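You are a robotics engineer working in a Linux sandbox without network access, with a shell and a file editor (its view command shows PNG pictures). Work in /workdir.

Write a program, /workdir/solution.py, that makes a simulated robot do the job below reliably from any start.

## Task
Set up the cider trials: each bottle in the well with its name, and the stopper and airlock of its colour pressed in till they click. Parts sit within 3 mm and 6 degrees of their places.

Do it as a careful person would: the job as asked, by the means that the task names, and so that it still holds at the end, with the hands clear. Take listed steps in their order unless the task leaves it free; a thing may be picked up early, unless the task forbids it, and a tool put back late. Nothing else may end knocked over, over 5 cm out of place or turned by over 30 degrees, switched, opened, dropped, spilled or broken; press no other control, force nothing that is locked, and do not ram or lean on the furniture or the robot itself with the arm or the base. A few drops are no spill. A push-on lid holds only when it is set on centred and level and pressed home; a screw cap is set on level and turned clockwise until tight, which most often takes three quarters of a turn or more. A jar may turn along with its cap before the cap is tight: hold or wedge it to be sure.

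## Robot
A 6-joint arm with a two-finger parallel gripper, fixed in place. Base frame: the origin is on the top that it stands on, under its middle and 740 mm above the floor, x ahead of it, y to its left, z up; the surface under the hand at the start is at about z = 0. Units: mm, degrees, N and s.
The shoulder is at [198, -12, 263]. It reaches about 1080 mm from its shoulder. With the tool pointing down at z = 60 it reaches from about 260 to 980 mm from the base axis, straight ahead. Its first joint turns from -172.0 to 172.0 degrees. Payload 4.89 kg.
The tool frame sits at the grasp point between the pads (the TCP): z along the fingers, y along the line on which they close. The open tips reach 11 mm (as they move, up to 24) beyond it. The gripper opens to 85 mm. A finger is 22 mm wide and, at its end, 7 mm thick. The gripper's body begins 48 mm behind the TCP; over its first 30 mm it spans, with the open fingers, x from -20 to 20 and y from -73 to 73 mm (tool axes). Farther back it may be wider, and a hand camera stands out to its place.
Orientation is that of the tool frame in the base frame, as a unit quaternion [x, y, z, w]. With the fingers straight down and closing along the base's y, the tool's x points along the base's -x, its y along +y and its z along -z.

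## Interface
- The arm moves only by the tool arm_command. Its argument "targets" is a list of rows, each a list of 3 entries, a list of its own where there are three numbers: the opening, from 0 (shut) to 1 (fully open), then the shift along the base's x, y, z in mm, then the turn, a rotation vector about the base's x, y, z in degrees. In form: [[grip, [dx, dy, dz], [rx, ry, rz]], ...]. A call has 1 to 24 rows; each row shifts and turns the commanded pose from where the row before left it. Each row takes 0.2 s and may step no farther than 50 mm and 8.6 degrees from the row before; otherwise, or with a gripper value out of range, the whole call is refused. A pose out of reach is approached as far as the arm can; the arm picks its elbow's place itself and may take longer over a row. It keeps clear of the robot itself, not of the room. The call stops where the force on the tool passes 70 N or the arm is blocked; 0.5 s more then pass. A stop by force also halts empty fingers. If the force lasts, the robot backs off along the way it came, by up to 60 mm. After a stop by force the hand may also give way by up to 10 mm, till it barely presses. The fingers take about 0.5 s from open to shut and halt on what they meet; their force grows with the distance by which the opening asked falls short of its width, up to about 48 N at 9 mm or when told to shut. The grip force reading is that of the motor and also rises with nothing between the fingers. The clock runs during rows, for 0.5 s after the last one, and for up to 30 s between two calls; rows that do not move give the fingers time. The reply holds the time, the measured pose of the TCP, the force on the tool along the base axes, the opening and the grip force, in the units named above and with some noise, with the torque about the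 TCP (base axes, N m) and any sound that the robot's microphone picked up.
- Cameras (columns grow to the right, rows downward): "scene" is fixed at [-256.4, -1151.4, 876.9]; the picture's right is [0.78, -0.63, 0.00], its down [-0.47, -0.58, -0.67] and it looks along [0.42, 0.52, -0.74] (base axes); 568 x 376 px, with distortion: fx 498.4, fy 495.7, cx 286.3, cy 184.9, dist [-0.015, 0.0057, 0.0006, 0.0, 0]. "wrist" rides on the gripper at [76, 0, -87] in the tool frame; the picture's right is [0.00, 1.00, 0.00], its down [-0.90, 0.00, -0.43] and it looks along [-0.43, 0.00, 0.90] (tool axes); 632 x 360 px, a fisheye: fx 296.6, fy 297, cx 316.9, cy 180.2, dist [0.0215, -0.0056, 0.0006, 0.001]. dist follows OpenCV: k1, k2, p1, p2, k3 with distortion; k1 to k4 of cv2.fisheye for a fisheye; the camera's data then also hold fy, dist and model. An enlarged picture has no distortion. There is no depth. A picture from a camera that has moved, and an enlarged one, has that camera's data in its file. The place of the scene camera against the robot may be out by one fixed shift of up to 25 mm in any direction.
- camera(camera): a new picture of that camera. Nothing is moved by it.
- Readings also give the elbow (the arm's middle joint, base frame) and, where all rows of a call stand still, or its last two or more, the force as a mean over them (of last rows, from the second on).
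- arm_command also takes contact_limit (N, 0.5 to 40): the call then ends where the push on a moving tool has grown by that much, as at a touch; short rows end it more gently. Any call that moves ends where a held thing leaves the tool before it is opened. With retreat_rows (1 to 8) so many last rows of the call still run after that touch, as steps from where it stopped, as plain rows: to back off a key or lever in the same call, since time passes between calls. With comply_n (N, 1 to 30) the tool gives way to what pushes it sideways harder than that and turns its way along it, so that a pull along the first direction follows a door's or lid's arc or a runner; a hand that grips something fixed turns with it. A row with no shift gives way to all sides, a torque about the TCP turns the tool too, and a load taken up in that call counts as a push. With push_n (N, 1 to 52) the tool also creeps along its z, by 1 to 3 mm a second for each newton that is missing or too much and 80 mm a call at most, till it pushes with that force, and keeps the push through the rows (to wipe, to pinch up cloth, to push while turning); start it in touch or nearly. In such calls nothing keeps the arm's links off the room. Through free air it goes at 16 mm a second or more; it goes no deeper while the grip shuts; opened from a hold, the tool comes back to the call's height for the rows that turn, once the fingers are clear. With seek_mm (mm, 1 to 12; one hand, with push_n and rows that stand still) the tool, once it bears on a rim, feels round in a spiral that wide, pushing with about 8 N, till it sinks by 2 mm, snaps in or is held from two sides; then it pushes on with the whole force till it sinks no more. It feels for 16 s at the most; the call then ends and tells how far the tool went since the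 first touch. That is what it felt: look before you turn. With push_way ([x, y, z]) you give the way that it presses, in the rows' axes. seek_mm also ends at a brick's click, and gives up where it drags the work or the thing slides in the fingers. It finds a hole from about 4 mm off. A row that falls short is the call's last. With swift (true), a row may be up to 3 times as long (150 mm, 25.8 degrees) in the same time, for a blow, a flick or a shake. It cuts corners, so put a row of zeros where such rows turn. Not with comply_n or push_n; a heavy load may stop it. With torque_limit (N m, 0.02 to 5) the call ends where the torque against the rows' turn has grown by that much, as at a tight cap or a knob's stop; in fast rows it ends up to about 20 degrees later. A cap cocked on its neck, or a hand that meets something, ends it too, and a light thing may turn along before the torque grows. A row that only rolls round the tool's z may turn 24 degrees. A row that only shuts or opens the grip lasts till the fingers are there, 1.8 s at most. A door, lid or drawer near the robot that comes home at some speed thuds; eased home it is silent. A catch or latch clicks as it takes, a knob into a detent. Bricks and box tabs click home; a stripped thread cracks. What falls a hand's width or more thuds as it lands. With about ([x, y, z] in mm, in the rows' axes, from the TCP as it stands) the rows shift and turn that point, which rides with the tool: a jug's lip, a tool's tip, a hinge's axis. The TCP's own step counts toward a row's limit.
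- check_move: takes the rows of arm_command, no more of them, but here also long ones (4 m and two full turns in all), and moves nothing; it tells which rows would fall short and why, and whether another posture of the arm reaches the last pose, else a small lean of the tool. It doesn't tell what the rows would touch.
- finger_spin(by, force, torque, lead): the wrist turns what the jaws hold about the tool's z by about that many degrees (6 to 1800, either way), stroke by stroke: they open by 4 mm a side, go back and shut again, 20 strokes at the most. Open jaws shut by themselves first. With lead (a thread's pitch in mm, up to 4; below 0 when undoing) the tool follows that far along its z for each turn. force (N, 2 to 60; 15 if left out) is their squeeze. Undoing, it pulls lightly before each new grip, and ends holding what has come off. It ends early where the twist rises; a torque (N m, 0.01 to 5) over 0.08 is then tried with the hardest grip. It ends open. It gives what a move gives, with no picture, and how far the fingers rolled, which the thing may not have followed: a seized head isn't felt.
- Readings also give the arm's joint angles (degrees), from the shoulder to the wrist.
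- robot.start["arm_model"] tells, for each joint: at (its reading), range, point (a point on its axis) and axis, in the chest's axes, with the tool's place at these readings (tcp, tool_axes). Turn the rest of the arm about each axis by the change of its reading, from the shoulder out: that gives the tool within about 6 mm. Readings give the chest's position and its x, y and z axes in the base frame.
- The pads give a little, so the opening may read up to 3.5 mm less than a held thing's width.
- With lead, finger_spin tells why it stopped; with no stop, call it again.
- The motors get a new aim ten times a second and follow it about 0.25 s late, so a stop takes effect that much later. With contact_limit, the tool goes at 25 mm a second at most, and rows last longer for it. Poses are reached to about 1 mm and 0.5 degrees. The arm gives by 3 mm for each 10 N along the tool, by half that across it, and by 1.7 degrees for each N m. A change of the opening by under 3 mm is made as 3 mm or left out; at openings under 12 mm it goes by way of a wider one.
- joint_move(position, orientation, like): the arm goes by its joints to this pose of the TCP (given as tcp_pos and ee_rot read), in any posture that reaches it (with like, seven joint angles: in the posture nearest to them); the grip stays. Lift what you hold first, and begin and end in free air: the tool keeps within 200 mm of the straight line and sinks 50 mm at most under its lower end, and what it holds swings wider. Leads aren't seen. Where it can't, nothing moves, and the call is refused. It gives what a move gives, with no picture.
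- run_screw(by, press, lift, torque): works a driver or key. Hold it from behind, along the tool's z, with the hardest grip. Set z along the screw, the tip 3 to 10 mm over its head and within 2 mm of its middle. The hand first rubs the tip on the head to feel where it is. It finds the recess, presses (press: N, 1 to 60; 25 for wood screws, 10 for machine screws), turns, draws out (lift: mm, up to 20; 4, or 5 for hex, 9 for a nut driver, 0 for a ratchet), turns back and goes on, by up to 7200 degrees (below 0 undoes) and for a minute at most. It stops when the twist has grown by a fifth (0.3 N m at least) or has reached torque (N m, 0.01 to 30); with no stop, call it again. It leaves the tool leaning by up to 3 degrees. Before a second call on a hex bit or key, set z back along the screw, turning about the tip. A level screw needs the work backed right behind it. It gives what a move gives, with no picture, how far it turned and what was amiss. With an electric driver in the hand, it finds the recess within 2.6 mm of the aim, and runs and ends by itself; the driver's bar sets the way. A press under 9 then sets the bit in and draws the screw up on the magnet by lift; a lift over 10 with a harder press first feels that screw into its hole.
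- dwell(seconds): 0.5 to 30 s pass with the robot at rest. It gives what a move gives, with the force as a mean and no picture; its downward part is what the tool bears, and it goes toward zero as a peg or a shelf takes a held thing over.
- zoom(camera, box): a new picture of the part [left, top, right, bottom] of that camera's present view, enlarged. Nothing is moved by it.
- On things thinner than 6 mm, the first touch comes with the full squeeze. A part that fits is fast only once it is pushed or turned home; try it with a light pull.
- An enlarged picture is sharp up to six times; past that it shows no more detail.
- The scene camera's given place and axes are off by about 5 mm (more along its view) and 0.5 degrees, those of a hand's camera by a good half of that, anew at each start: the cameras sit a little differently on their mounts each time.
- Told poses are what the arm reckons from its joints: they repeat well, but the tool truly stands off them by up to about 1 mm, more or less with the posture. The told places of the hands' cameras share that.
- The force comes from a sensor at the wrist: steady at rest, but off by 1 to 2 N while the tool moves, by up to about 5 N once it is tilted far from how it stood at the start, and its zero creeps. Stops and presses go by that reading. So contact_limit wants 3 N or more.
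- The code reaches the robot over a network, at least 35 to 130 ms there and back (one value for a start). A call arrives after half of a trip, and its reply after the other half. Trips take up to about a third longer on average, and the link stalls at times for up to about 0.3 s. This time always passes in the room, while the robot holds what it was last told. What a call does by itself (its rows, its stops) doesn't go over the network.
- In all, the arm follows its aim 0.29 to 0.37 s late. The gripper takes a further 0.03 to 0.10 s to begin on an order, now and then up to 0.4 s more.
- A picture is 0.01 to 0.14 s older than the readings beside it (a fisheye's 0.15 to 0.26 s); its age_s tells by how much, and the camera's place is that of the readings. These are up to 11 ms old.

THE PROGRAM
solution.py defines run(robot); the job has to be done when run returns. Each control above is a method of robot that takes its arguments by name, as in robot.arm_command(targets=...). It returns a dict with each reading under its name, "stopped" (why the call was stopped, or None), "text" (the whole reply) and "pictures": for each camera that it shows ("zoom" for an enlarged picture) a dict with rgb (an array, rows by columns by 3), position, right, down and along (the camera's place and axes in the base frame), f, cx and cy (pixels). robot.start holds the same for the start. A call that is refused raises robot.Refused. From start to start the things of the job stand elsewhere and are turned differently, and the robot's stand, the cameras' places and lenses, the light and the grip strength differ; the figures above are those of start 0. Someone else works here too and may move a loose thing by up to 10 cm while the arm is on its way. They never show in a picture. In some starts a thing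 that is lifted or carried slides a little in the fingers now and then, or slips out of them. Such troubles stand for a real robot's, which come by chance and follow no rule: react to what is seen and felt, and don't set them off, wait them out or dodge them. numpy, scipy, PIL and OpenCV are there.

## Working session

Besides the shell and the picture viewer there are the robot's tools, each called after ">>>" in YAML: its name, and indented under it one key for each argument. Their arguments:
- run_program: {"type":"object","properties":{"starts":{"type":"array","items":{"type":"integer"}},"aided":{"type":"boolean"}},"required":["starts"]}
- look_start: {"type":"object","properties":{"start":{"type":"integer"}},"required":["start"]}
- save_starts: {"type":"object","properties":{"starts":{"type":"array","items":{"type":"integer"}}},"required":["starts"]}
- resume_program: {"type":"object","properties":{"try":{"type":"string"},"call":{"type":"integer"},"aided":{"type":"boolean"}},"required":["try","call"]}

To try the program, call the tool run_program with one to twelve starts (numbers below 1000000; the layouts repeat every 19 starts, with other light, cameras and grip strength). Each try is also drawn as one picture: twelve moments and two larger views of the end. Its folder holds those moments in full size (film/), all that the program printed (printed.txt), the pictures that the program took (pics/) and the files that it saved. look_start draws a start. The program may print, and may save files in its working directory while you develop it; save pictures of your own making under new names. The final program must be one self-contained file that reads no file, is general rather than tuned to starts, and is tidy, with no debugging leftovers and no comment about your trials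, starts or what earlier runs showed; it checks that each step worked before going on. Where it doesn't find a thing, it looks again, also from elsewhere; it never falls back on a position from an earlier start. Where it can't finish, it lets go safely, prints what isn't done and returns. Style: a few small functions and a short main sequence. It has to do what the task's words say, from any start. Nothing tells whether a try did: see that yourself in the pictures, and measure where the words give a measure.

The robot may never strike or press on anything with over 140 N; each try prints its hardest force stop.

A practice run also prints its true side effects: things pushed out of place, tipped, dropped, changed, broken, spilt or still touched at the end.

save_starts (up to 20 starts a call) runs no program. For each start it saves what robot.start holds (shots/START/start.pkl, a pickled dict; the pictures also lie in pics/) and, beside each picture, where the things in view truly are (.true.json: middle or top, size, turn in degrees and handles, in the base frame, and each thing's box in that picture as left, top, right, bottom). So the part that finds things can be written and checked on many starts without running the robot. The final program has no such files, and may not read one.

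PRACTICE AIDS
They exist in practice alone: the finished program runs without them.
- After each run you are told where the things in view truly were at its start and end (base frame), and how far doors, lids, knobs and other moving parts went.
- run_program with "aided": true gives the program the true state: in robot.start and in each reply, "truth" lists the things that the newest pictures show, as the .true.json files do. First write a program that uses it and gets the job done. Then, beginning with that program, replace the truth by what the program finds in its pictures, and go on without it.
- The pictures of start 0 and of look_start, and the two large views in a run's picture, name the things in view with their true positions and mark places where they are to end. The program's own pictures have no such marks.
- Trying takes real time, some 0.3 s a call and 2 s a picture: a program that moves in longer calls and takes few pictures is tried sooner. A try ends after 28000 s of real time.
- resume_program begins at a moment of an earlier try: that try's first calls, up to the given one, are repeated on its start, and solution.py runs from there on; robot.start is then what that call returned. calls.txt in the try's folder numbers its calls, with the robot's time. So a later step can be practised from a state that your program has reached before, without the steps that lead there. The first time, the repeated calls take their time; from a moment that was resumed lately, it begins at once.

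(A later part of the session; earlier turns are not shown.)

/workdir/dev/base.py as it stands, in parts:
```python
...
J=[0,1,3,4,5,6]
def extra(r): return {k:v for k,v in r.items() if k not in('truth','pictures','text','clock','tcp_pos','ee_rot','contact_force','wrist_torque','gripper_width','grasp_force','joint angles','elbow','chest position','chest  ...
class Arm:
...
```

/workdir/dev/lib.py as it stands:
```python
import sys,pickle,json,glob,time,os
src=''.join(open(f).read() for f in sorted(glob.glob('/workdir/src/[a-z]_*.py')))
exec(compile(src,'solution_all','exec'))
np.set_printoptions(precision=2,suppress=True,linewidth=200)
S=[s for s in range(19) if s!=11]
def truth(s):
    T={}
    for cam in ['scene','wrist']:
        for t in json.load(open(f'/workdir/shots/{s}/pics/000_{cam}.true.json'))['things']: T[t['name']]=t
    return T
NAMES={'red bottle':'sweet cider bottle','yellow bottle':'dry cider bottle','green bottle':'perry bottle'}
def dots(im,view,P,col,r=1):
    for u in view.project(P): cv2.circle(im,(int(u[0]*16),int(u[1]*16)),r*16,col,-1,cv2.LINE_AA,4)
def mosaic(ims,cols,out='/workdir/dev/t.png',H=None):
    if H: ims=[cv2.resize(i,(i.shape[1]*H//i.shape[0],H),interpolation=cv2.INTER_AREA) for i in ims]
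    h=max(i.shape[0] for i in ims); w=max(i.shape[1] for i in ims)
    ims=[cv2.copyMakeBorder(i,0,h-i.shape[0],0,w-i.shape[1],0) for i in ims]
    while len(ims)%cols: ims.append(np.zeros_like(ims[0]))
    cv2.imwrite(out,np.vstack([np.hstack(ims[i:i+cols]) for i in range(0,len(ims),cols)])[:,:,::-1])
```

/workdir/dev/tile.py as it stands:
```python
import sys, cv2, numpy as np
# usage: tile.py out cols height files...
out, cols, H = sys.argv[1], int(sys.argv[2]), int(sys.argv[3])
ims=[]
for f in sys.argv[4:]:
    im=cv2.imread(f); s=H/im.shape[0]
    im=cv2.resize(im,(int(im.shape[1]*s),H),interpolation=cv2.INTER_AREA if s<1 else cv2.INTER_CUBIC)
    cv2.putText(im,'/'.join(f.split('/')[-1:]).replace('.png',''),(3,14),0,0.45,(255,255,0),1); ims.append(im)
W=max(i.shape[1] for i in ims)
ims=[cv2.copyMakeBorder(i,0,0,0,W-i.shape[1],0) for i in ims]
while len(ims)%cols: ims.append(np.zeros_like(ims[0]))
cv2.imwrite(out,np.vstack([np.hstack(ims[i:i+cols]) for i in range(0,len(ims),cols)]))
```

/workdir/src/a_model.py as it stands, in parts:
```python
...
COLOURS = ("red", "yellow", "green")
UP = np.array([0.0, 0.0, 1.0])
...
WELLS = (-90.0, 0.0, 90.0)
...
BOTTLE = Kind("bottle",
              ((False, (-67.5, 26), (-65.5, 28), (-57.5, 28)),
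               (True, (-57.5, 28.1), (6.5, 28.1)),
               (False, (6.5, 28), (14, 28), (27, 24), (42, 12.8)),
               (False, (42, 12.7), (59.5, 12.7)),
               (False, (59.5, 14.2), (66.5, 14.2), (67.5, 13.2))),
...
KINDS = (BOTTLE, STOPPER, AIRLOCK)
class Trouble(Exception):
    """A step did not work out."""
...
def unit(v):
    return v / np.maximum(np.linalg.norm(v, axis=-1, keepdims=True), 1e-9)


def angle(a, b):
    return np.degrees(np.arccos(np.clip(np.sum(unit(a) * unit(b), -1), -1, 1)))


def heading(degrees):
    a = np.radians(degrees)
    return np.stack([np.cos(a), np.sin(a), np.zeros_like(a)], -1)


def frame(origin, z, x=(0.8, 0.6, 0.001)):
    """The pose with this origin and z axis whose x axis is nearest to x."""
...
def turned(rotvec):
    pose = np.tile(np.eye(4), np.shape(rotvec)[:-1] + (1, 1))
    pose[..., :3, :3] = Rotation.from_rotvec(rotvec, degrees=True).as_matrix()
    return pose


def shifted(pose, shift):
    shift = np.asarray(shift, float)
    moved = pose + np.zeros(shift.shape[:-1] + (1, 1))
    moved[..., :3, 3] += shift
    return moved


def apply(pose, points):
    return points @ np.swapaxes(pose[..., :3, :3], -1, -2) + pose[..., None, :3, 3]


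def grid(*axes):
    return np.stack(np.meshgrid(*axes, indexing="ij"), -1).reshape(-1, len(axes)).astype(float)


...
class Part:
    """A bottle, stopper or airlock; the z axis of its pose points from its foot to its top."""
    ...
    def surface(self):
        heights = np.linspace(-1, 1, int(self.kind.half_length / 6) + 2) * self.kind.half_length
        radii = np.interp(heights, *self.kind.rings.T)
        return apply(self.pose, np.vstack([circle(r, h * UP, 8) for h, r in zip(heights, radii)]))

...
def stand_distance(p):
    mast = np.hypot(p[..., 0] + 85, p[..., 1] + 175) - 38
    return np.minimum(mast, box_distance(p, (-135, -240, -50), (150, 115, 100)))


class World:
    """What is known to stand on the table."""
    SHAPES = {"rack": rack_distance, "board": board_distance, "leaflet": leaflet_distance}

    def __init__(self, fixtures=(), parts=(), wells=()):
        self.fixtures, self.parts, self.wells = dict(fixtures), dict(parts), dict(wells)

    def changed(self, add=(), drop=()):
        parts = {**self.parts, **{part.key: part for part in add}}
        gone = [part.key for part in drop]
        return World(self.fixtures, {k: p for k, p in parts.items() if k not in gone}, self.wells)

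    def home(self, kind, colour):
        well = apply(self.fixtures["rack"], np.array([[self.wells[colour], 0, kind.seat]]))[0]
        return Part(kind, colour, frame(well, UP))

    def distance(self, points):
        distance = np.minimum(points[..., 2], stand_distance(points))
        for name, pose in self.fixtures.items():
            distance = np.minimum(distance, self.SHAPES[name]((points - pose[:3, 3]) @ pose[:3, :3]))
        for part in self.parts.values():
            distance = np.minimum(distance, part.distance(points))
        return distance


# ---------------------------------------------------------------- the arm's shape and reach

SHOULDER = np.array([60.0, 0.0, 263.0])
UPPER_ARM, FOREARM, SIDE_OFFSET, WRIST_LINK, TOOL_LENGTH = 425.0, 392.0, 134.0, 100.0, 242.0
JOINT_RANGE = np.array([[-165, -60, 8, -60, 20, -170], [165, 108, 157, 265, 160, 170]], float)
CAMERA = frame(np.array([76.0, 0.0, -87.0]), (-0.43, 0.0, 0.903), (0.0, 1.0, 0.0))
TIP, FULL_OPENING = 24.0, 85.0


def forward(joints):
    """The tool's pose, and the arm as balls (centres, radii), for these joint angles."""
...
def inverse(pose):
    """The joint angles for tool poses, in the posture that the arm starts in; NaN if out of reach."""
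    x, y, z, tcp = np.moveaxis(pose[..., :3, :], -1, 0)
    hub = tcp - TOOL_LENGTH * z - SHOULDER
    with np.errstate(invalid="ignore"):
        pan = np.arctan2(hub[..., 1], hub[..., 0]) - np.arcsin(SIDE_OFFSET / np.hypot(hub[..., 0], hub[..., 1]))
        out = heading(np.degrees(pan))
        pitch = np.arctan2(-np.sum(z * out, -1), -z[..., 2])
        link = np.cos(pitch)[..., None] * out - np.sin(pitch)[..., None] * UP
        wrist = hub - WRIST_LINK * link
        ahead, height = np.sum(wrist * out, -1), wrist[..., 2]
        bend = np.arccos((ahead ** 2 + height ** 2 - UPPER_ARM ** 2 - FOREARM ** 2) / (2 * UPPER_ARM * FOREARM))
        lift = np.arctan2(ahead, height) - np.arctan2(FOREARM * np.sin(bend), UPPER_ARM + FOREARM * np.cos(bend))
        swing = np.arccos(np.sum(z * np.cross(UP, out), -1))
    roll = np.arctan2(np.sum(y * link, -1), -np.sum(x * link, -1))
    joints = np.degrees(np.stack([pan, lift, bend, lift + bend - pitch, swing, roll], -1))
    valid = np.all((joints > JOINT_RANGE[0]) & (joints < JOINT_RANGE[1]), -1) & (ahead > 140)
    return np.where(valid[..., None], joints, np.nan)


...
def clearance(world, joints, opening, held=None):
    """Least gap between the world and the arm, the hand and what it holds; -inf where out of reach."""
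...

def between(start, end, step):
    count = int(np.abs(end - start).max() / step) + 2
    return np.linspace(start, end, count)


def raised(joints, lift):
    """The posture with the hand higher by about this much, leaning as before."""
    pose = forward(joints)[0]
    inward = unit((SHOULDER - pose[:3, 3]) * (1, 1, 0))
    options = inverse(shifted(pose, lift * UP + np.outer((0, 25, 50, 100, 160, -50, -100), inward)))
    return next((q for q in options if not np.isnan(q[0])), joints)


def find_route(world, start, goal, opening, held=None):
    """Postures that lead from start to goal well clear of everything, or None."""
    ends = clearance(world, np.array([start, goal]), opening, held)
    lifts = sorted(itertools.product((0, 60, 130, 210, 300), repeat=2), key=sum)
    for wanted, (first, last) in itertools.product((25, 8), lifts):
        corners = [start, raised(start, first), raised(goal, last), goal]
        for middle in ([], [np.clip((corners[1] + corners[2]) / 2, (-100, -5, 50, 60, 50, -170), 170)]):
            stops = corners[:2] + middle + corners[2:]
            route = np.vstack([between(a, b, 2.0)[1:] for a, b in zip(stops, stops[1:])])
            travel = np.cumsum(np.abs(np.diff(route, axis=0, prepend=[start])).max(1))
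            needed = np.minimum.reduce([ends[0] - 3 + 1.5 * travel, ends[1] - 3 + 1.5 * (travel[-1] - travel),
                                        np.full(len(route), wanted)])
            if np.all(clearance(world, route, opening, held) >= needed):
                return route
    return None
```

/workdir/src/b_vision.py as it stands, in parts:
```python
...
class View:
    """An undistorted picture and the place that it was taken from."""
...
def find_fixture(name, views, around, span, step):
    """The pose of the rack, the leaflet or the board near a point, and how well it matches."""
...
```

View /workdir/dev/t.png

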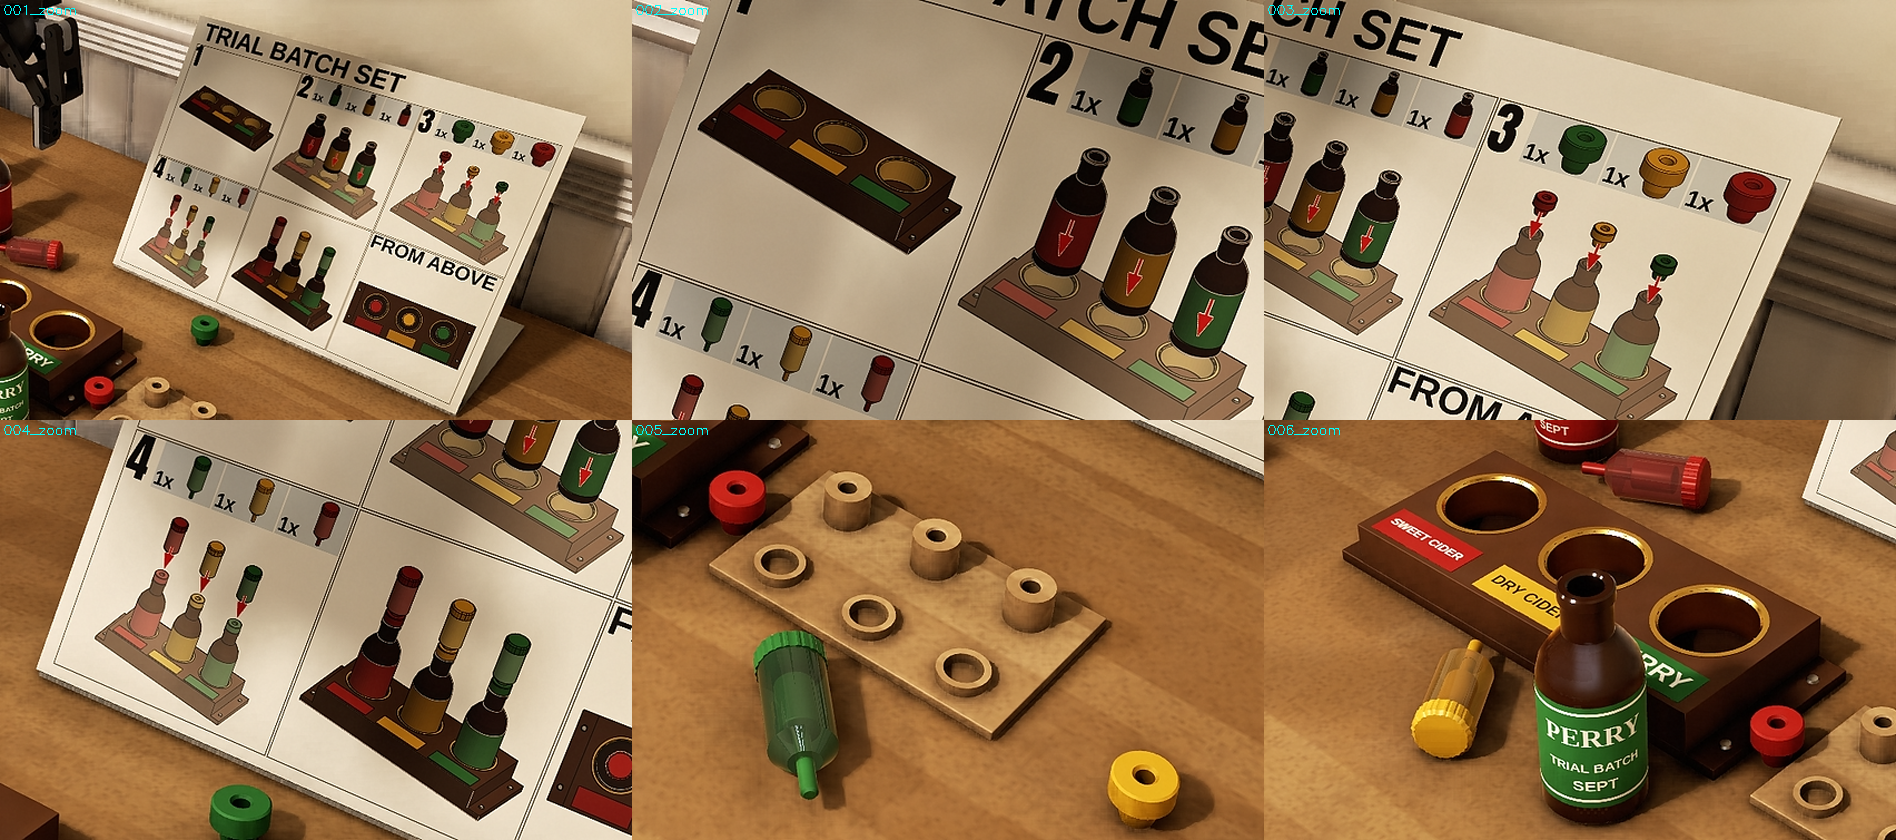

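```bash
cd /workdir; cat > dev/t_spread.py <<'E'
from lib import *
A={'bottle':[],'stopper':[],'airlock':[],'board':[]}
for s in S:
    st=pickle.load(open(f'shots/{s}/start.pkl','rb')); sc=st['pictures']['scene']; P=sc['position']-sc['along']*sc['position'][2]/sc['along'][2]
    v=View(sc); R,m=find_fixture('rack',[v],P,400,14)
    w=st['pictures']['wrist']; T=np.eye(4); T[:3,:3]=Rotation.from_quat(st['ee_rot']).as_matrix(); T[:3,3]=st['tcp_pos']
    C=np.linalg.inv(T)@frame(w['position'],w['along'],w['right'])
    print(s,R[:2,3].round(),round(np.degrees(np.arctan2(R[1,0],R[0,0]))),C[:3,3],C[:3,2],w['f'],w['cx'],w['cy'],w['rgb'].shape,st['joint angles'],len(truth(s)))
    for n,t in truth(s).items():
        if n.split()[-1] in A: A[n.split()[-1]].append((np.linalg.inv(R)@np.r_[t['centre'],1])[:2])
for k,a in A.items(): print(k,np.percentile(a,[0,10,50,90,100],axis=0).T)
print({k:v for k,v in w.items() if k!='rgb'}, list(w['position']), list(w['along']))
E
python3 dev/t_spread.py; cat runs/010_start0/pics/002_zoom.json
```

```text
0 [ 147. -550.] -90 [ 77.6   0.2 -86.6] [-0.43  0.    0.9 ] 296.6 316.9 180.2 (360, 632, 3) [-94.8, 10.9, 0.0, 97.8, 108.8, 90.0, -94.8] 10
1 [ 239. -505.] -89 [ 77.4  -0.9 -86.7] [-0.43  0.    0.9 ] 296.6 316.9 180.2 (360, 632, 3) [-92.7, 17.1, 0.0, 90.3, 107.4, 90.0, -92.7] 11
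2 [ 207. -423.] -96 [ 75.3  -0.9 -86.6] [-0.43 -0.    0.9 ] 296.6 316.9 180.2 (360, 632, 3) [-74.9, 4.8, 0.0, 98.3, 103.1, 90.0, -74.9] 11
3 [ 494. -284.] -45 [ 77.43  -0.13 -86.66] [-0.43  0.    0.9 ] 296.6 316.9 180.2 (360, 632, 3) [-89.8, 9.9, 0.0, 95.4, 105.3, 89.9, -89.8] 9
4 [ 244. -506.] -89 [ 75.5   1.3 -86.8] [-0.43 -0.    0.9 ] 296.6 316.9 180.2 (360, 632, 3) [-121.8, 48.1, 0.0, 22.0, 70.1, 90.0, -121.7] 9
5 [ 294. -430.] -86 [ 77.6  -0.4 -86.6] [-0.43 -0.    0.9 ] 296.6 316.9 180.2 (360, 632, 3) [-51.3, -5.0, 0.0, 117.9, 112.9, 90.0, -51.3] 10
6 [ 205. -619.] -90 [ 74.7  -0.1 -86.6] [-0.43  0.    0.9 ] 296.6 316.9 180.2 (360, 632, 3) [-112.6, 42.8, 0.0, 56.6, 99.4, 90.0, -112.6] 10
7 [ 138. -561.] -89 [ 76.67   1.45 -86.55] [-0.43 -0.    0.9 ] 296.6 316.9 180.2 (360, 632, 3) [-76.9, 5.0, 0.0, 108.2, 113.2, 90.1, -76.9] 9
8 [ 298. -575.] -90 [ 75.5  -1.2 -86.6] [-0.43 -0.    0.9 ] 296.6 316.9 180.2 (360, 632, 3) [-90.9, 18.9, 0.0, 92.0, 110.9, 90.0, -90.9] 10
9 [ 166. -603.] -90 [ 75.87   1.03 -86.85] [-0.43  0.    0.9 ] 296.6 316.9 180.2 (360, 632, 3) [-119.3, 45.2, 0.0, 58.4, 103.7, 90.0, -119.3] 10
10 [ 188. -412.] -90 [ 77.7    0.16 -86.7 ] [-0.43  0.    0.9 ] 296.6 316.9 180.2 (360, 632, 3) [-54.3, -6.4, 0.0, 117.3, 110.8, 90.0, -54.4] 10
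12 [ 153. -549.] -91 [ 75.   -0.5 -86.7] [-0.43  0.    0.9 ] 296.6 316.9 180.2 (360, 632, 3) [-111.3, 41.6, 0.0, 49.5, 91.1, 90.0, -111.3] 10
13 [ 255. -466.] -91 [ 76.    -1.55 -86.7 ] [-0.43 -0.    0.9 ] 296.6 316.9 180.2 (360, 632, 3) [-97.2, 9.8, 0.0, 106.1, 116.0, 90.0, -97.1] 10
14 [ 439. -300.] -45 [ 77.78  -0.64 -86.45] [-0.43  0.    0.9 ] 296.6 316.9 180.2 (360, 632, 3) [-21.4, 10.5, 0.0, 103.3, 113.7, 89.9, -21.6] 11
15 [ 304. -468.] -90 [ 75.77   0.8  -86.55] [-0.43 -0.    0.9 ] 296.6 316.9 180.2 (360, 632, 3) [-97.2, 7.7, 0.0, 97.8, 105.5, 90.1, -97.2] 10
16 [ 456. -250.] -45 [ 77.5   -0.63 -86.6 ] [-0.43 -0.    0.9 ] 296.6 316.9 180.2 (360, 632, 3) [-89.1, 17.5, 0.0, 93.9, 111.3, 90.0, -89.1] 9
17 [ 541. -254.] -45 [ 77.2   1.5 -86.6] [-0.43  0.    0.9 ] 296.6 316.9 180.2 (360, 632, 3) [-40.5, 3.0, 0.0, 101.1, 104.1, 90.0, -40.5] 9
18 [ 412. -209.] -44 [ 76.3  -1.5 -86.3] [-0.43  0.    0.9 ] 296.6 316.9 180.2 (360, 632, 3) [-13.9, 11.4, 0.0, 101.4, 112.8, 90.0, -13.9] 10
bottle [[-369.74 -240.81 -138.27    9.44  106.37]
 [-240.13 -173.15   14.64  156.91  246.73]]
stopper [[ -77.34    3.19  177.44  368.04  439.88]
 [-240.77 -143.66   40.68  132.12  171.46]]
airlock [[ -67.3    15.13  214.16  389.06  415.86]
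 [-177.41 -149.57    1.32  122.59  157.67]]
board [[ 240.36  242.24  265.4   276.47  294.87]
 [-101.58  -73.87  -12.21    8.08   18.41]]
{'position': array([545.6,  -2.7, 372.6]), 'right': array([-0.,  1.,  0.]), 'down': array([0.9 , 0.  , 0.43]), 'along': array([ 0.43,  0.  , -0.9 ]), 'f': 296.6, 'cx': 316.9, 'cy': 180.2, 'fy': 297.0, 'dist': array([ 0.02, -0.01,  0.  ,  0.  ]), 'model': 'fisheye', 'age_s': 0.202} [np.float64(545.6), np.float64(-2.7), np.float64(372.6)] [np.float64(0.4309), np.float64(0.0017), np.float64(-0.9024)]
{"position": [238.8, -536.6, 599.7], "right": [-0.256, 0.9667, 0.0018], "down": [0.9418, 0.249, 0.2262], "along": [0.2182, 0.0595, -0.9741], "f": 341.3, "cx": 317.8, "cy": 417.3, "age_s": 0.223}
```

```bash
cd /workdir; python3 - <<'E'
s=open('src/a_model.py').read()
i=s.index('def between(start, end, step):')
s=s[:i]+'''def raised(joints, lift):
    """The posture with the hand higher by about this much, leaning as before."""
    pose = forward(joints)[0]
    inward = unit((SHOULDER - pose[:3, 3]) * (1, 1, 0))
    options = inverse(shifted(pose, lift * UP + np.outer((0, 25, 50, 100, 160, -50, -100), inward)))
    return next((q for q in options if not np.isnan(q[0])), joints)


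def find_route(world, start, goal, opening, held=None):
    """Postures from start to goal with free ways between them, above the bottles if possible; or None."""
    def free(a, b, floor=0):
        way = np.linspace(a, b, int(np.abs(b - a).max() / 1.5) + 2)
        gaps = clearance(replace(world, floor=floor), way, opening, held)
        from_ends = np.abs(way[:, None] - (start, goal)).max(-1)
        return np.all(gaps >= np.minimum((np.maximum(ends, 3) - 3 + from_ends).min(1), margin) - 0.01 + (ends < 3).any() * min(ends.min() - 3, 0))

    ends = clearance(world, np.array([start, goal]), opening, held)
    for floor, margin in ((CRUISE_HEIGHT, 22), (0, 22), (0, 8)):
        ups, downs = ([q for q in (raised(end, lift) for lift in LIFTS) if free(q, q, floor) and free(end, q)][:4]
                      for end in (start, goal))
        for bend, (up, down) in itertools.product((False, True), itertools.product(ups, downs)):
            middle = [np.clip((up + down) / 2, (-100, -5, 50, 60, 50, -170), 170)] if bend else []
            stops = [up, *middle, down]
            if all(free(a, b, floor) for a, b in zip(stops, stops[1:])):
                return [start, *stops, goal]
    return None
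'''
s=s.replace('''        return np.all(gaps >= np.minimum((np.maximum(ends, 3) - 3 + from_ends).min(1), margin) - 0.01 + (ends < 3).any() * min(ends.min() - 3, 0))
''','''        return np.all(gaps >= np.minimum((ends - 3 + from_ends).min(1), margin))
''')
s=s.replace('''TIP, FULL_OPENING = 24.0, 85.0
''','''TIP, FULL_OPENING = 24.0, 85.0
CRUISE_HEIGHT, LIFTS = 130.0, (0, 40, 80, 125, 175, 230, 300)
''')
i=s.index('class World:'); j=s.index('# ---------------------------------------------------------------- the arm')
s=s[:i]+'''SHAPES = {"rack": rack_distance, "board": board_distance, "leaflet": leaflet_distance}


@dataclass(frozen=True)
class World:
    """What is known to stand on the table."""
    fixtures: dict      # poses by name
    parts: dict         # parts by key
    floor: float = 0.0

    def changed(self, add=(), drop=()):
        parts = {**self.parts, **{part.key: part for part in add}}
        gone = [part.key for part in drop]
        return replace(self, parts={key: part for key, part in parts.items() if key not in gone})

    def distance(self, points):
        distance = np.minimum(points[..., 2] - self.floor, stand_distance(points))
        for name, pose in self.fixtures.items():
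            distance = np.minimum(distance, SHAPES[name]((points - pose[:3, 3]) @ pose[:3, :3]))
        for part in self.parts.values():
            distance = np.minimum(distance, part.distance(points))
        return distance

    def hides(self, points, eye):
        """Whether something stands between the eye and each of the points."""
        steps = np.array([5, 10, 16, 24, 33, 45, 60, 80, 100, 125, 150, 180, 210, 240])[:, None]
        sight = (eye - points)[..., None, :]
        reach = np.minimum(steps, np.linalg.norm(sight, axis=-1, keepdims=True))
        return (self.distance(points[..., None, :] + reach * unit(sight)) < 0).any(-1)


'''+s[j:]
open('src/a_model.py','w').write(s)
E
cat > src/d_arm.py <<'E'


# ---------------------------------------------------------------- driving the arm and its camera

STILL = np.zeros((1, 6))
AIM = 20.0      # what is looked at lies this far above the camera's axis, clear of the fingers


def difference(start, end):
    """The shift and the turn that lead from one pose to the other."""
    turn = Rotation.from_matrix(end[..., :3, :3] @ np.swapaxes(start[..., :3, :3], -1, -2))
    return np.concatenate([end[..., :3, 3] - start[..., :3, 3], turn.as_rotvec(degrees=True)], -1)


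def rows_needed(steps, stride=46.0):
    return np.maximum(np.linalg.norm(steps[..., :3], axis=-1) / stride, np.linalg.norm(steps[..., 3:], axis=-1) / 8)


def split(step, stride=46.0):
    count = int(rows_needed(step, stride)) + 1
    return np.tile(step / count, (count, 1))


class Arm:
    """The arm with its hand camera, and what they last reported."""

    def __init__(self, robot):
        self.robot, self.opening, self.clicks = robot, FULL_OPENING, 0
        self.lens = robot.camera(camera="wrist")["pictures"]["wrist"]
        self.note(robot.start)

    def note(self, reply):
        self.pose = shifted(turned(Rotation.from_quat(reply["ee_rot"]).as_rotvec(degrees=True)), reply["tcp_pos"])
        self.joints = np.delete(reply["joint angles"], 2)
        self.force = np.array(reply.get("mean force", reply["contact_force"]))
        self.width = reply["gripper_width"]
        self.clicks += "snap" in str(reply.get("heard"))

    def send(self, steps, **options):
        """Runs the steps; tells whether they ran to their end."""
        rows = [[self.opening / FULL_OPENING, step[:3].tolist(), step[3:].tolist()] for step in steps]
        for first in range(0, len(rows), 24):
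            reply = self.robot.arm_command(targets=rows[first:first + 24], **options)
            self.note(reply)
            if reply["stopped"] or "out of reach" in reply["text"]:
                return False
        return True

    def rest(self, rows=3):
        self.send(np.repeat(STILL, rows, 0))

    def set_jaws(self, opening):
        self.opening = float(np.clip(opening, 0, FULL_OPENING))
        self.rest()

    def move(self, pose, stride=46.0, **options):
        """Goes straight to the pose; tells whether it got there."""
        return self.send(np.vstack([split(difference(self.pose, pose), stride), STILL]), **options)

    def settle(self, pose):
        """Goes straight to a pose in free air and trims what is left."""
        for _ in range(3):
            if not self.move(pose, 25):
                raise Trouble("the hand was stopped")
            if np.abs(difference(self.pose, pose)).max() < 0.5:
                return

    def follow(self, route):
        poses = [self.pose]
        for start, end in zip(route, route[1:]):
            fine = forward(np.linspace(start, end, 21))[0]
            count = int(np.ceil(20 * rows_needed(difference(fine[:-1], fine[1:])).max() - 0.01))
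            poses += list(forward(np.linspace(start, end, count + 1))[0][1:])
        steps = [split(difference(a, b), 49) for a, b in zip(poses, poses[1:])]
        if not self.send(np.vstack(steps + [STILL])):
            raise Trouble("the arm was stopped on its way")

    def picture(self, point, radius):
        """An enlarged picture of the hand camera that shows a ball round the point."""
        camera = self.pose @ CAMERA
        x, y, z = (point - camera[:3, 3]) @ camera[:3, :3]
        off_axis = np.arctan2(np.hypot(x, y), z) * unit(np.array([x, y]))
        middle = np.array([self.lens["cx"], self.lens["cy"]]) + self.lens["f"] * off_axis
        half = max(self.lens["f"] * np.arctan(radius / np.linalg.norm((x, y, z))), 40)
        size = np.array(self.lens["rgb"].shape[1::-1])
        box = np.r_[np.clip(middle - half, 0, size - 40), np.clip(middle + half, 40, size)]
        return self.robot.zoom(camera="wrist", box=[int(edge) for edge in box])["pictures"]["zoom"]


def vantage_points(world, joints, points, distance, wanted, right=None, apart=()):
    """Postures, best first, from which the camera sees the points from about the wanted direction."""
    centre = points.mean(0)
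    leans = grid(*[np.arange(-60, 61, 10)] * 2)
    directions = unit(np.column_stack([np.tan(np.radians(leans)), np.ones(len(leans))]))
    eyes = centre + distance * directions
    cost = angle(directions, wanted) + 120 * world.hides(points, eyes[:, None]).mean(1)
    for eye in apart:
        cost += 4 * np.maximum(32 - angle(directions, eye - centre), 0)
    rights = heading(np.arange(0.0, 360, 20))
    cameras = frame(eyes[:, None], -directions[:, None], rights) @ turned((-AIM, 0, 0))
    postures = inverse(cameras @ np.linalg.inv(CAMERA))
    cost = cost[:, None] + 0.1 * np.abs(postures - joints).max(-1) + (0 if right is None else 0.4 * angle(rights, right))
    best = np.argsort(cost, axis=None)[:np.isfinite(cost).sum()][:900]
    postures, eyes = postures.reshape(-1, 6)[best], eyes[best // len(rights)]
    _, balls, radii = forward(postures)
    sight = np.linspace(eyes, centre, 12, axis=1)[:, 1:, None]
    unblocked = (np.linalg.norm(sight - balls[:, None], axis=-1) - radii).min((1, 2)) > 35
    return postures[unblocked & (clearance(replace(world, floor=CRUISE_HEIGHT), postures, FULL_OPENING) > 24)]
E
cat > dev/collect.py <<'E'


import pickle, time
NAMES={'red bottle':'sweet cider bottle','yellow bottle':'dry cider bottle','green bottle':'perry bottle'}
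def run(robot):
    arm=Arm(robot); sc=robot.start['pictures']['scene']; out={'scene':sc,'survey':[],'rack':[],'close':{}}
    P=sc['position']-sc['along']*sc['position'][2]/sc['along'][2]
    v=View(sc); R,m=find_fixture('rack',[v],P,400,14); Lf,m2=find_fixture('leaflet',[v],R[:3,3],500,20)
    world=World({'rack':R,'leaflet':Lf},{}); truth={}
    def go(points,dist,wanted,right=None,apart=(),w=None):
        t=time.process_time()
        for q in vantage_points(w or world,arm.joints,points,dist,wanted,right,apart)[:5]:
            route=find_route(world,arm.joints,q,85)
            if route is not None:
                t=time.process_time()-t
                arm.follow(route); c=(arm.pose@CAMERA)[:3,3]; print('look',points.mean(0).round(),'off',angle(c-points.mean(0),wanted).round(),q.round(),len(route),round(t,2),np.abs(arm.joints-q).max().round(1)); return True
        print('NO VIEW',points.mean(0))
    real=robot.zoom
    def pic(P,r):
        p=dict(arm.picture(P,r)); p['T']=arm.pose; p['q']=arm.joints; return p
    class Spy:
        def __getattr__(s,k): return getattr(robot,k)
        def zoom(s,**k):
            r=robot.zoom(**k); truth.update({t['name']:t for t in r.get('truth',[])}); return r
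    arm.robot=Spy()
    for x,lean in ((-280,0.2),(-130,-0.35),(20,0.2),(170,-0.35),(320,0.2)):
        pts=apply(R,np.array([[x,0,40.]]))
        if go(pts,560,R[:3,:3]@(-x/1500,lean,1),-R[:3,0]): out['survey'].append(pic(pts[0],450))
    for lean,right in (((.45,0),90),((0,-.45),180),((-.45,0),270),((0,.2),0)):
        pts=apply(R,np.array([[x,-30,34.] for x in WELLS]))
        if go(pts,340,R[:3,:3]@(*lean,1),R[:3,:3]@heading(right)): out['rack'].append(pic(pts[1],165))
    parts={}
    for kind in KINDS:
        for c in COLOURS:
            n=f'{c} {kind.name}'; t=truth.get(NAMES.get(n,n))
            if t is None: print('unseen',n); continue
            tl=np.radians(t['tilt']); parts[kind,c]=Part(kind,c,frame(np.array(t['centre']),-np.sin(tl)*heading(t['yaw'])+np.cos(tl)*UP))
    world=World(world.fixtures,parts); out['truth0']=dict(truth)
    for part in parts.values():
        eyes=[]; L=[]
        for k in range(2):
            if go(part.surface()[::3],290+part.kind.half_length/2,UP,None,eyes,world.changed(drop=[part])):
                L.append(pic(part.centre,part.kind.half_length+45)); eyes.append(L[-1]['position']); L[-1]['truth']=truth[NAMES.get(str(part),str(part))]
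        out['close'][str(part)]=L
    out['truth']=truth
    pickle.dump(out,open('views.pkl','wb'))
E
cat src/a_model.py src/b_vision.py src/d_arm.py dev/collect.py > solution.py; python3 -c "import solution"
```

```text
(no output)
```

>>> run_program:
  starts: [0,8]
  aided: true

```text
start 0: the program ran to its end; ended at 76 s after 56 calls; force stops 0; side effects: none; picture: runs/011_start0/film.png
truly, at the start (base frame, mm): sweet cider bottle middle [158.0, -330.0, 68.0], turned -150.0 degrees; dry cider bottle middle [-74.0, -581.0, 68.0], turned 91.0 degrees; perry bottle middle [27.0, -545.0, 68.0], turned -41.0 degrees; red stopper middle [179.0, -725.0, 12.0], turned -139.0 degrees; red airlock middle [226.0, -591.0, 16.0], turned -116.0 degrees; yellow stopper middle [273.0, -792.0, 13.0], turned 53.0 degrees; yellow airlock middle [256.0, -936.0, 16.0], turned 52.0 degrees; green stopper middle [255.0, -684.0, 13.0], turned -54.0 degrees; green airlock middle [-2.0, -792.0, 16.0], turned -89.0 degrees; airlock board middle [168.0, -845.0, 13.0], turned -90.0 degrees
truly, at the end (base frame, mm): sweet cider bottle middle [158.0, -330.0, 68.0], turned -150.0 degrees; dry cider bottle middle [-74.0, -581.0, 68.0], turned 91.0 degrees; perry bottle middle [27.0, -545.0, 68.0], turned -41.0 degrees; red stopper middle [179.0, -725.0, 12.0], turned -139.0 degrees; yellow stopper middle [273.0, -792.0, 13.0], turned 53.0 degrees; yellow airlock middle [256.0, -936.0, 16.0], turned 52.0 degrees; green stopper middle [255.0, -684.0, 13.0], turned -54.0 degrees; green airlock middle [-2.0, -792.0, 16.0], turned -89.0 degrees; airlock board middle [168.0, -845.0, 13.0], turned -90.0 degrees; leaflet middle [415.0, -872.0, 133.0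], turned -89.0 degrees
look [ 145. -270.   40.] off 1.0 [-68.  -4.  86.  68. 101. -77.] 4 0.08 0.3
look [ 146. -420.   40.] off 10.0 [-98.   8.  71.  68.  87. -90.] 4 0.08 0.2
look [ 148. -570.   40.] off 2.0 [-74.  18.  64.  78. 105. -84.] 4 0.07 0.1
look [ 149. -720.   40.] off 10.0 [ -98.   11.   73.   94.   84. -106.] 4 0.08 0.3
look [ 150. -870.   40.] off 2.0 [-78.  49.  18.  75. 107. -89.] 4 0.07 0.8
look [ 117. -550.   34.] off 4.0 [-95.  47.  49.  71.  92.  -5.] 4 0.08 0.1
look [ 117. -550.   34.] off 14.0 [-98.  12. 100. 110.  86. -88.] 4 0.08 0.2
look [ 117. -550.   34.] off 10.0 [ -84.   -7.  141.  159.  104. -157.] 4 0.08 0.4
look [ 117. -550.   34.] off 1.0 [-98.  12. 100. 112.  95.  72.] 4 0.08 0.4
look [ 158. -330.   67.] off 0.0 [-99.  -9. 119. 105.  89.  11.] 4 0.16 0.3
look [ 158. -330.   67.] off 31.0 [-69.  18.  97.  90. 112.  25.] 4 0.16 0.1
look [ -74. -581.   67.] off 10.0 [-100.   20.   91.  111.  105.  -70.] 4 0.17 0.3
look [ -74. -581.   67.] off 27.0 [-115.   54.   34.   60.   86.  -67.] 5 0.22 0.3
look [  27. -545.   67.] off 0.0 [-102.   20.   88.  103.   93.  -32.] 5 0.59 0.2
look [  27. -545.   67.] off 31.0 [-82.  37.  72.  89. 119. -10.] 4 0.17 0.4
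look [ 179. -725.   12.] off 0.0 [-87.  49.  53.  97.  93. -37.] 4 0.14 0.3
look [ 179. -725.   12.] off 31.0 [-102.   59.   36.   76.   68.  -60.] 4 0.14 0.3
look [ 273. -792.   13.] off 0.0 [-80.  65.  22.  84.  94. -49.] 4 0.13 0.3
look [ 273. -792.   13.] off 31.0 [-100.   51.   57.  106.   60.  -14.] 4 0.14 0.1
look [ 255. -684.   13.] off 0.0 [-86.  46.  57.  98.  90.   4.] 4 0.14 0.3
look [ 255. -684.   13.] off 34.0 [-71.  31.  96. 144. 114.  20.] 4 0.15 0.2
look [ 225. -592.   16.] off 0.0 [-92.  28.  86. 109.  87.  38.] 4 0.16 0.2
look [ 225. -592.   16.] off 31.0 [-71.  30.  87. 113. 116.  64.] 4 0.15 0.2
look [ 257. -935.   16.] off 0.0 [-90.  62.  28.  94.  87. 140.] 4 0.15 0.3
look [ 257. -935.   16.] off 34.0 [-81.  45.  74. 147. 106.  99.] 4 0.15 0.1
look [  -2. -793.   16.] off 0.0 [-110.   50.   49.   96.   85.   60.] 4 0.15 0.2
look [  -2. -793.   16.] off 31.0 [-94.  40.  73. 123. 114.  73.] 4 0.15 0.2

start 8: the program ran to its end; ended at 83 s after 56 calls; force stops 0; side effects: none; picture: runs/011_start8/film.png
truly, at the start (base frame, mm): sweet cider bottle middle [377.0, -248.0, 68.0], turned 1.0 degrees; dry cider bottle middle [80.0, -472.0, 68.0], turned -14.0 degrees; perry bottle middle [201.0, -470.0, 68.0], turned -147.0 degrees; red stopper middle [390.0, -790.0, 13.0], turned 91.0 degrees; red airlock middle [415.0, -590.0, 16.0], turned 141.0 degrees; yellow stopper middle [410.0, -933.0, 13.0], turned 10.0 degrees; yellow airlock middle [150.0, -624.0, 16.0], turned 47.0 degrees; green stopper middle [402.0, -514.0, 13.0], turned -8.0 degrees; green airlock middle [353.0, -968.0, 16.0], turned 0.0 degrees; airlock board middle [285.0, -815.0, 13.0], turned -90.0 degrees
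truly, at the end (base frame, mm): sweet cider bottle middle [377.0, -248.0, 68.0], turned 1.0 degrees; dry cider bottle middle [80.0, -472.0, 68.0], turned -14.0 degrees; perry bottle middle [201.0, -470.0, 68.0], turned -147.0 degrees; red stopper middle [390.0, -790.0, 13.0], turned 91.0 degrees; red airlock middle [415.0, -590.0, 16.0], turned 141.0 degrees; yellow stopper middle [410.0, -933.0, 13.0], turned 10.0 degrees; yellow airlock middle [150.0, -624.0, 16.0], turned 47.0 degrees; green stopper middle [402.0, -514.0, 13.0], turned -8.0 degrees; green airlock middle [353.0, -968.0, 16.0], turned 0.0 degrees; airlock board middle [285.0, -815.0, 13.0], turned -90.0 degrees; leaflet middle [553.0, -833.0, 133.0], turned -90.0 degrees
look [ 299. -295.   40.] off 1.0 [-56.  17.  63.  62.  97. -45.] 4 0.08 0.3
look [ 299. -445.   40.] off 5.0 [-97.  -6.  88.  79.  76. -88.] 4 0.08 0.2
look [ 298. -595.   40.] off 1.0 [-63.  36.  36.  65. 104. -72.] 4 0.08 0.2
look [ 298. -745.   40.] off 3.0 [-95.  20.  62.  90.  75. -82.] 4 0.08 0.4
look [ 297. -895.   40.] off 8.0 [-66.  42.  38.  93. 112. -79.] 4 0.08 0.2
look [ 268. -575.   34.] off 4.0 [-85.  58.  30.  63.  88.   5.] 4 0.08 0.2
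look [ 268. -575.   34.] off 4.0 [-91.  17.  95. 111.  75. -82.] 4 0.08 0.0
look [ 268. -575.   34.] off 4.0 [ -78.   -2.  135.  158.   95. -169.] 4 0.08 0.3
look [ 268. -575.   34.] off 1.0 [-83.  19.  90. 108.  94.  87.] 4 0.08 0.3
look [ 377. -248.   67.] off 0.0 [-70. -11. 121. 108.  85.  60.] 4 0.16 0.1
look [ 377. -248.   67.] off 34.0 [-93.  13. 110.  88.  70.  47.] 4 0.17 0.1
look [  80. -472.   67.] off 0.0 [-102.   11.   99.  105.   91.  -12.] 4 0.17 0.3
look [  80. -472.   67.] off 34.0 [-75.  37.  74.  80. 116. -38.] 4 0.16 0.2
look [ 201. -470.   67.] off 0.0 [-86.  13.  96. 104.  92. -16.] 4 0.17 0.1
look [ 201. -470.   67.] off 34.0 [-104.   42.   64.   68.   78.   21.] 4 0.17 0.2
look [ 390. -790.   13.] off 0.0 [-82.  61.  31.  90.  85.  68.] 4 0.14 0.8
look [ 390. -790.   13.] off 34.0 [-66.  47.  65. 129. 114.  43.] 4 0.14 0.6
look [ 410. -933.   13.] off 10.0 [-82.  64.  30. 105.  86. 109.] 4 0.14 0.2
look [ 410. -933.   13.] off 42.0 [-69.  56.  59. 145. 113.  65.] 4 0.14 0.3
look [ 402. -514.   13.] off 0.0 [-76.  26.  91. 115.  86.  54.] 4 0.14 0.3
look [ 402. -514.   13.] off 31.0 [-56.  20. 111. 146. 111.  33.] 4 0.15 0.3
look [ 414. -589.   16.] off 0.0 [-78.  31.  82. 111.  85.  72.] 4 0.15 0.1
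look [ 414. -589.   16.] off 34.0 [-57.  26.  99. 138. 116.  69.] 4 0.14 0.2
look [ 151. -623.   16.] off 0.0 [-98.  31.  81. 107.  87.  31.] 4 0.16 0.1
look [ 151. -623.   16.] off 34.0 [-77.  23. 102. 134. 118.  54.] 4 0.16 0.2
look [ 354. -968.   16.] off 10.0 [-84.  61.  33. 108.  87. 126.] 4 0.16 0.8
look [ 354. -968.   16.] off 30.0 [-96.  65.  32.  99.  58. 153.] 4 0.15 0.8
```

```bash
cd /workdir; ls runs; ls runs/011_start0; sed -i "s/arm.follow(route); c=(arm.pose@CAMERA)\[:3,3\]; print('look'.*; return True/arm.follow(route); return True/" dev/collect.py; grep -n "arm.follow" dev/collect.py; cat src/a_model.py src/b_vision.py src/d_arm.py dev/collect.py > solution.py; python3 dev/tile.py dev/t.png 7 260 runs/011_start0/pics/*zoom.png
```

```text
002_start1
003_start1
004_start1
005_start1
006_start1
007_start1
008_start1
009_start1
010_start0
010_start14
010_start16
011_start0
011_start8
calls.txt
film
film.png
pics
printed.txt
solution.py
views.pkl
16:                arm.follow(route); return True
```

View /workdir/dev/t.png

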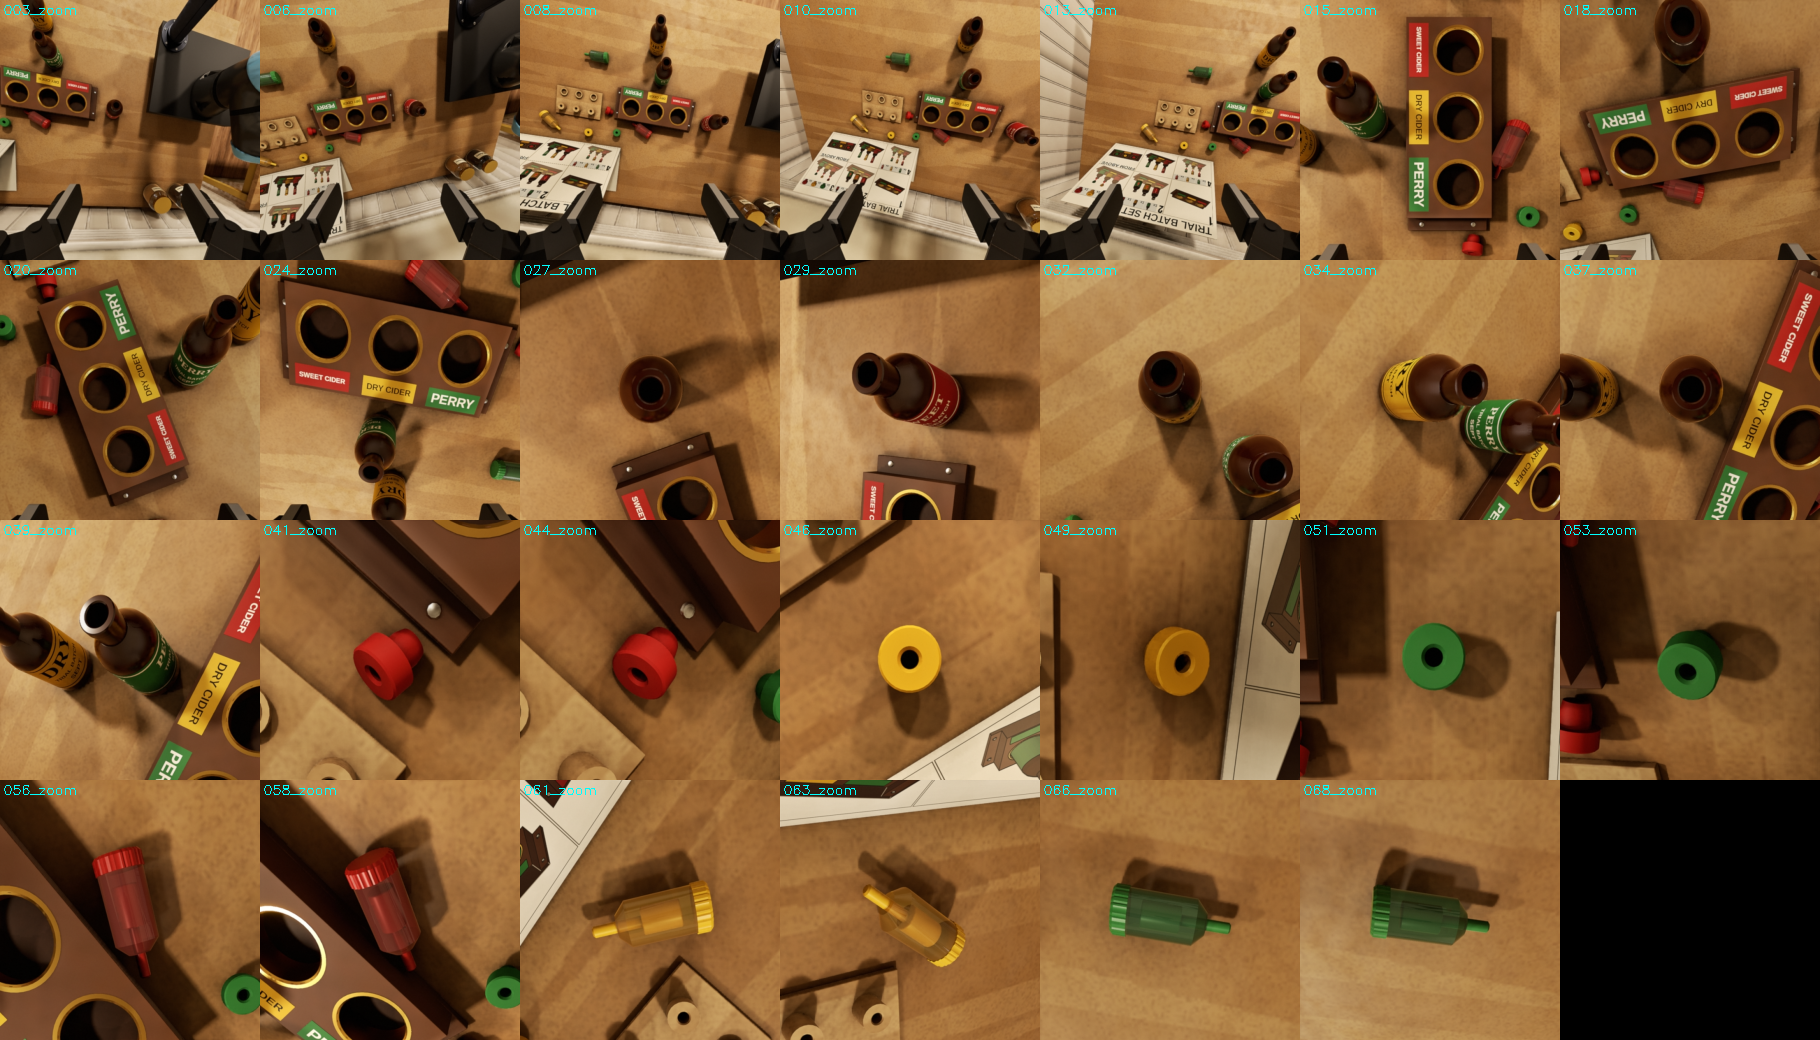

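```bash
cd /workdir; python3 - <<'E'
s=open('src/d_arm.py').read()
s=s.replace("def vantage_points(world, joints, points, distance, wanted, right=None, apart=()):","def vantage_points(world, joints, points, distance, wanted=UP, right=None, apart=()):")
open('src/d_arm.py','w').write(s)
s=open('dev/collect.py').read()
s=s.replace("eyes=[]; L=[]","eyes=[part.centre+part.axis]*(part.kind is BOTTLE); L=[]")
open('dev/collect.py','w').write(s)
E
cat src/a_model.py src/b_vision.py src/d_arm.py dev/collect.py > solution.py; python3 -c "import solution"
```

```text
(no output)
```

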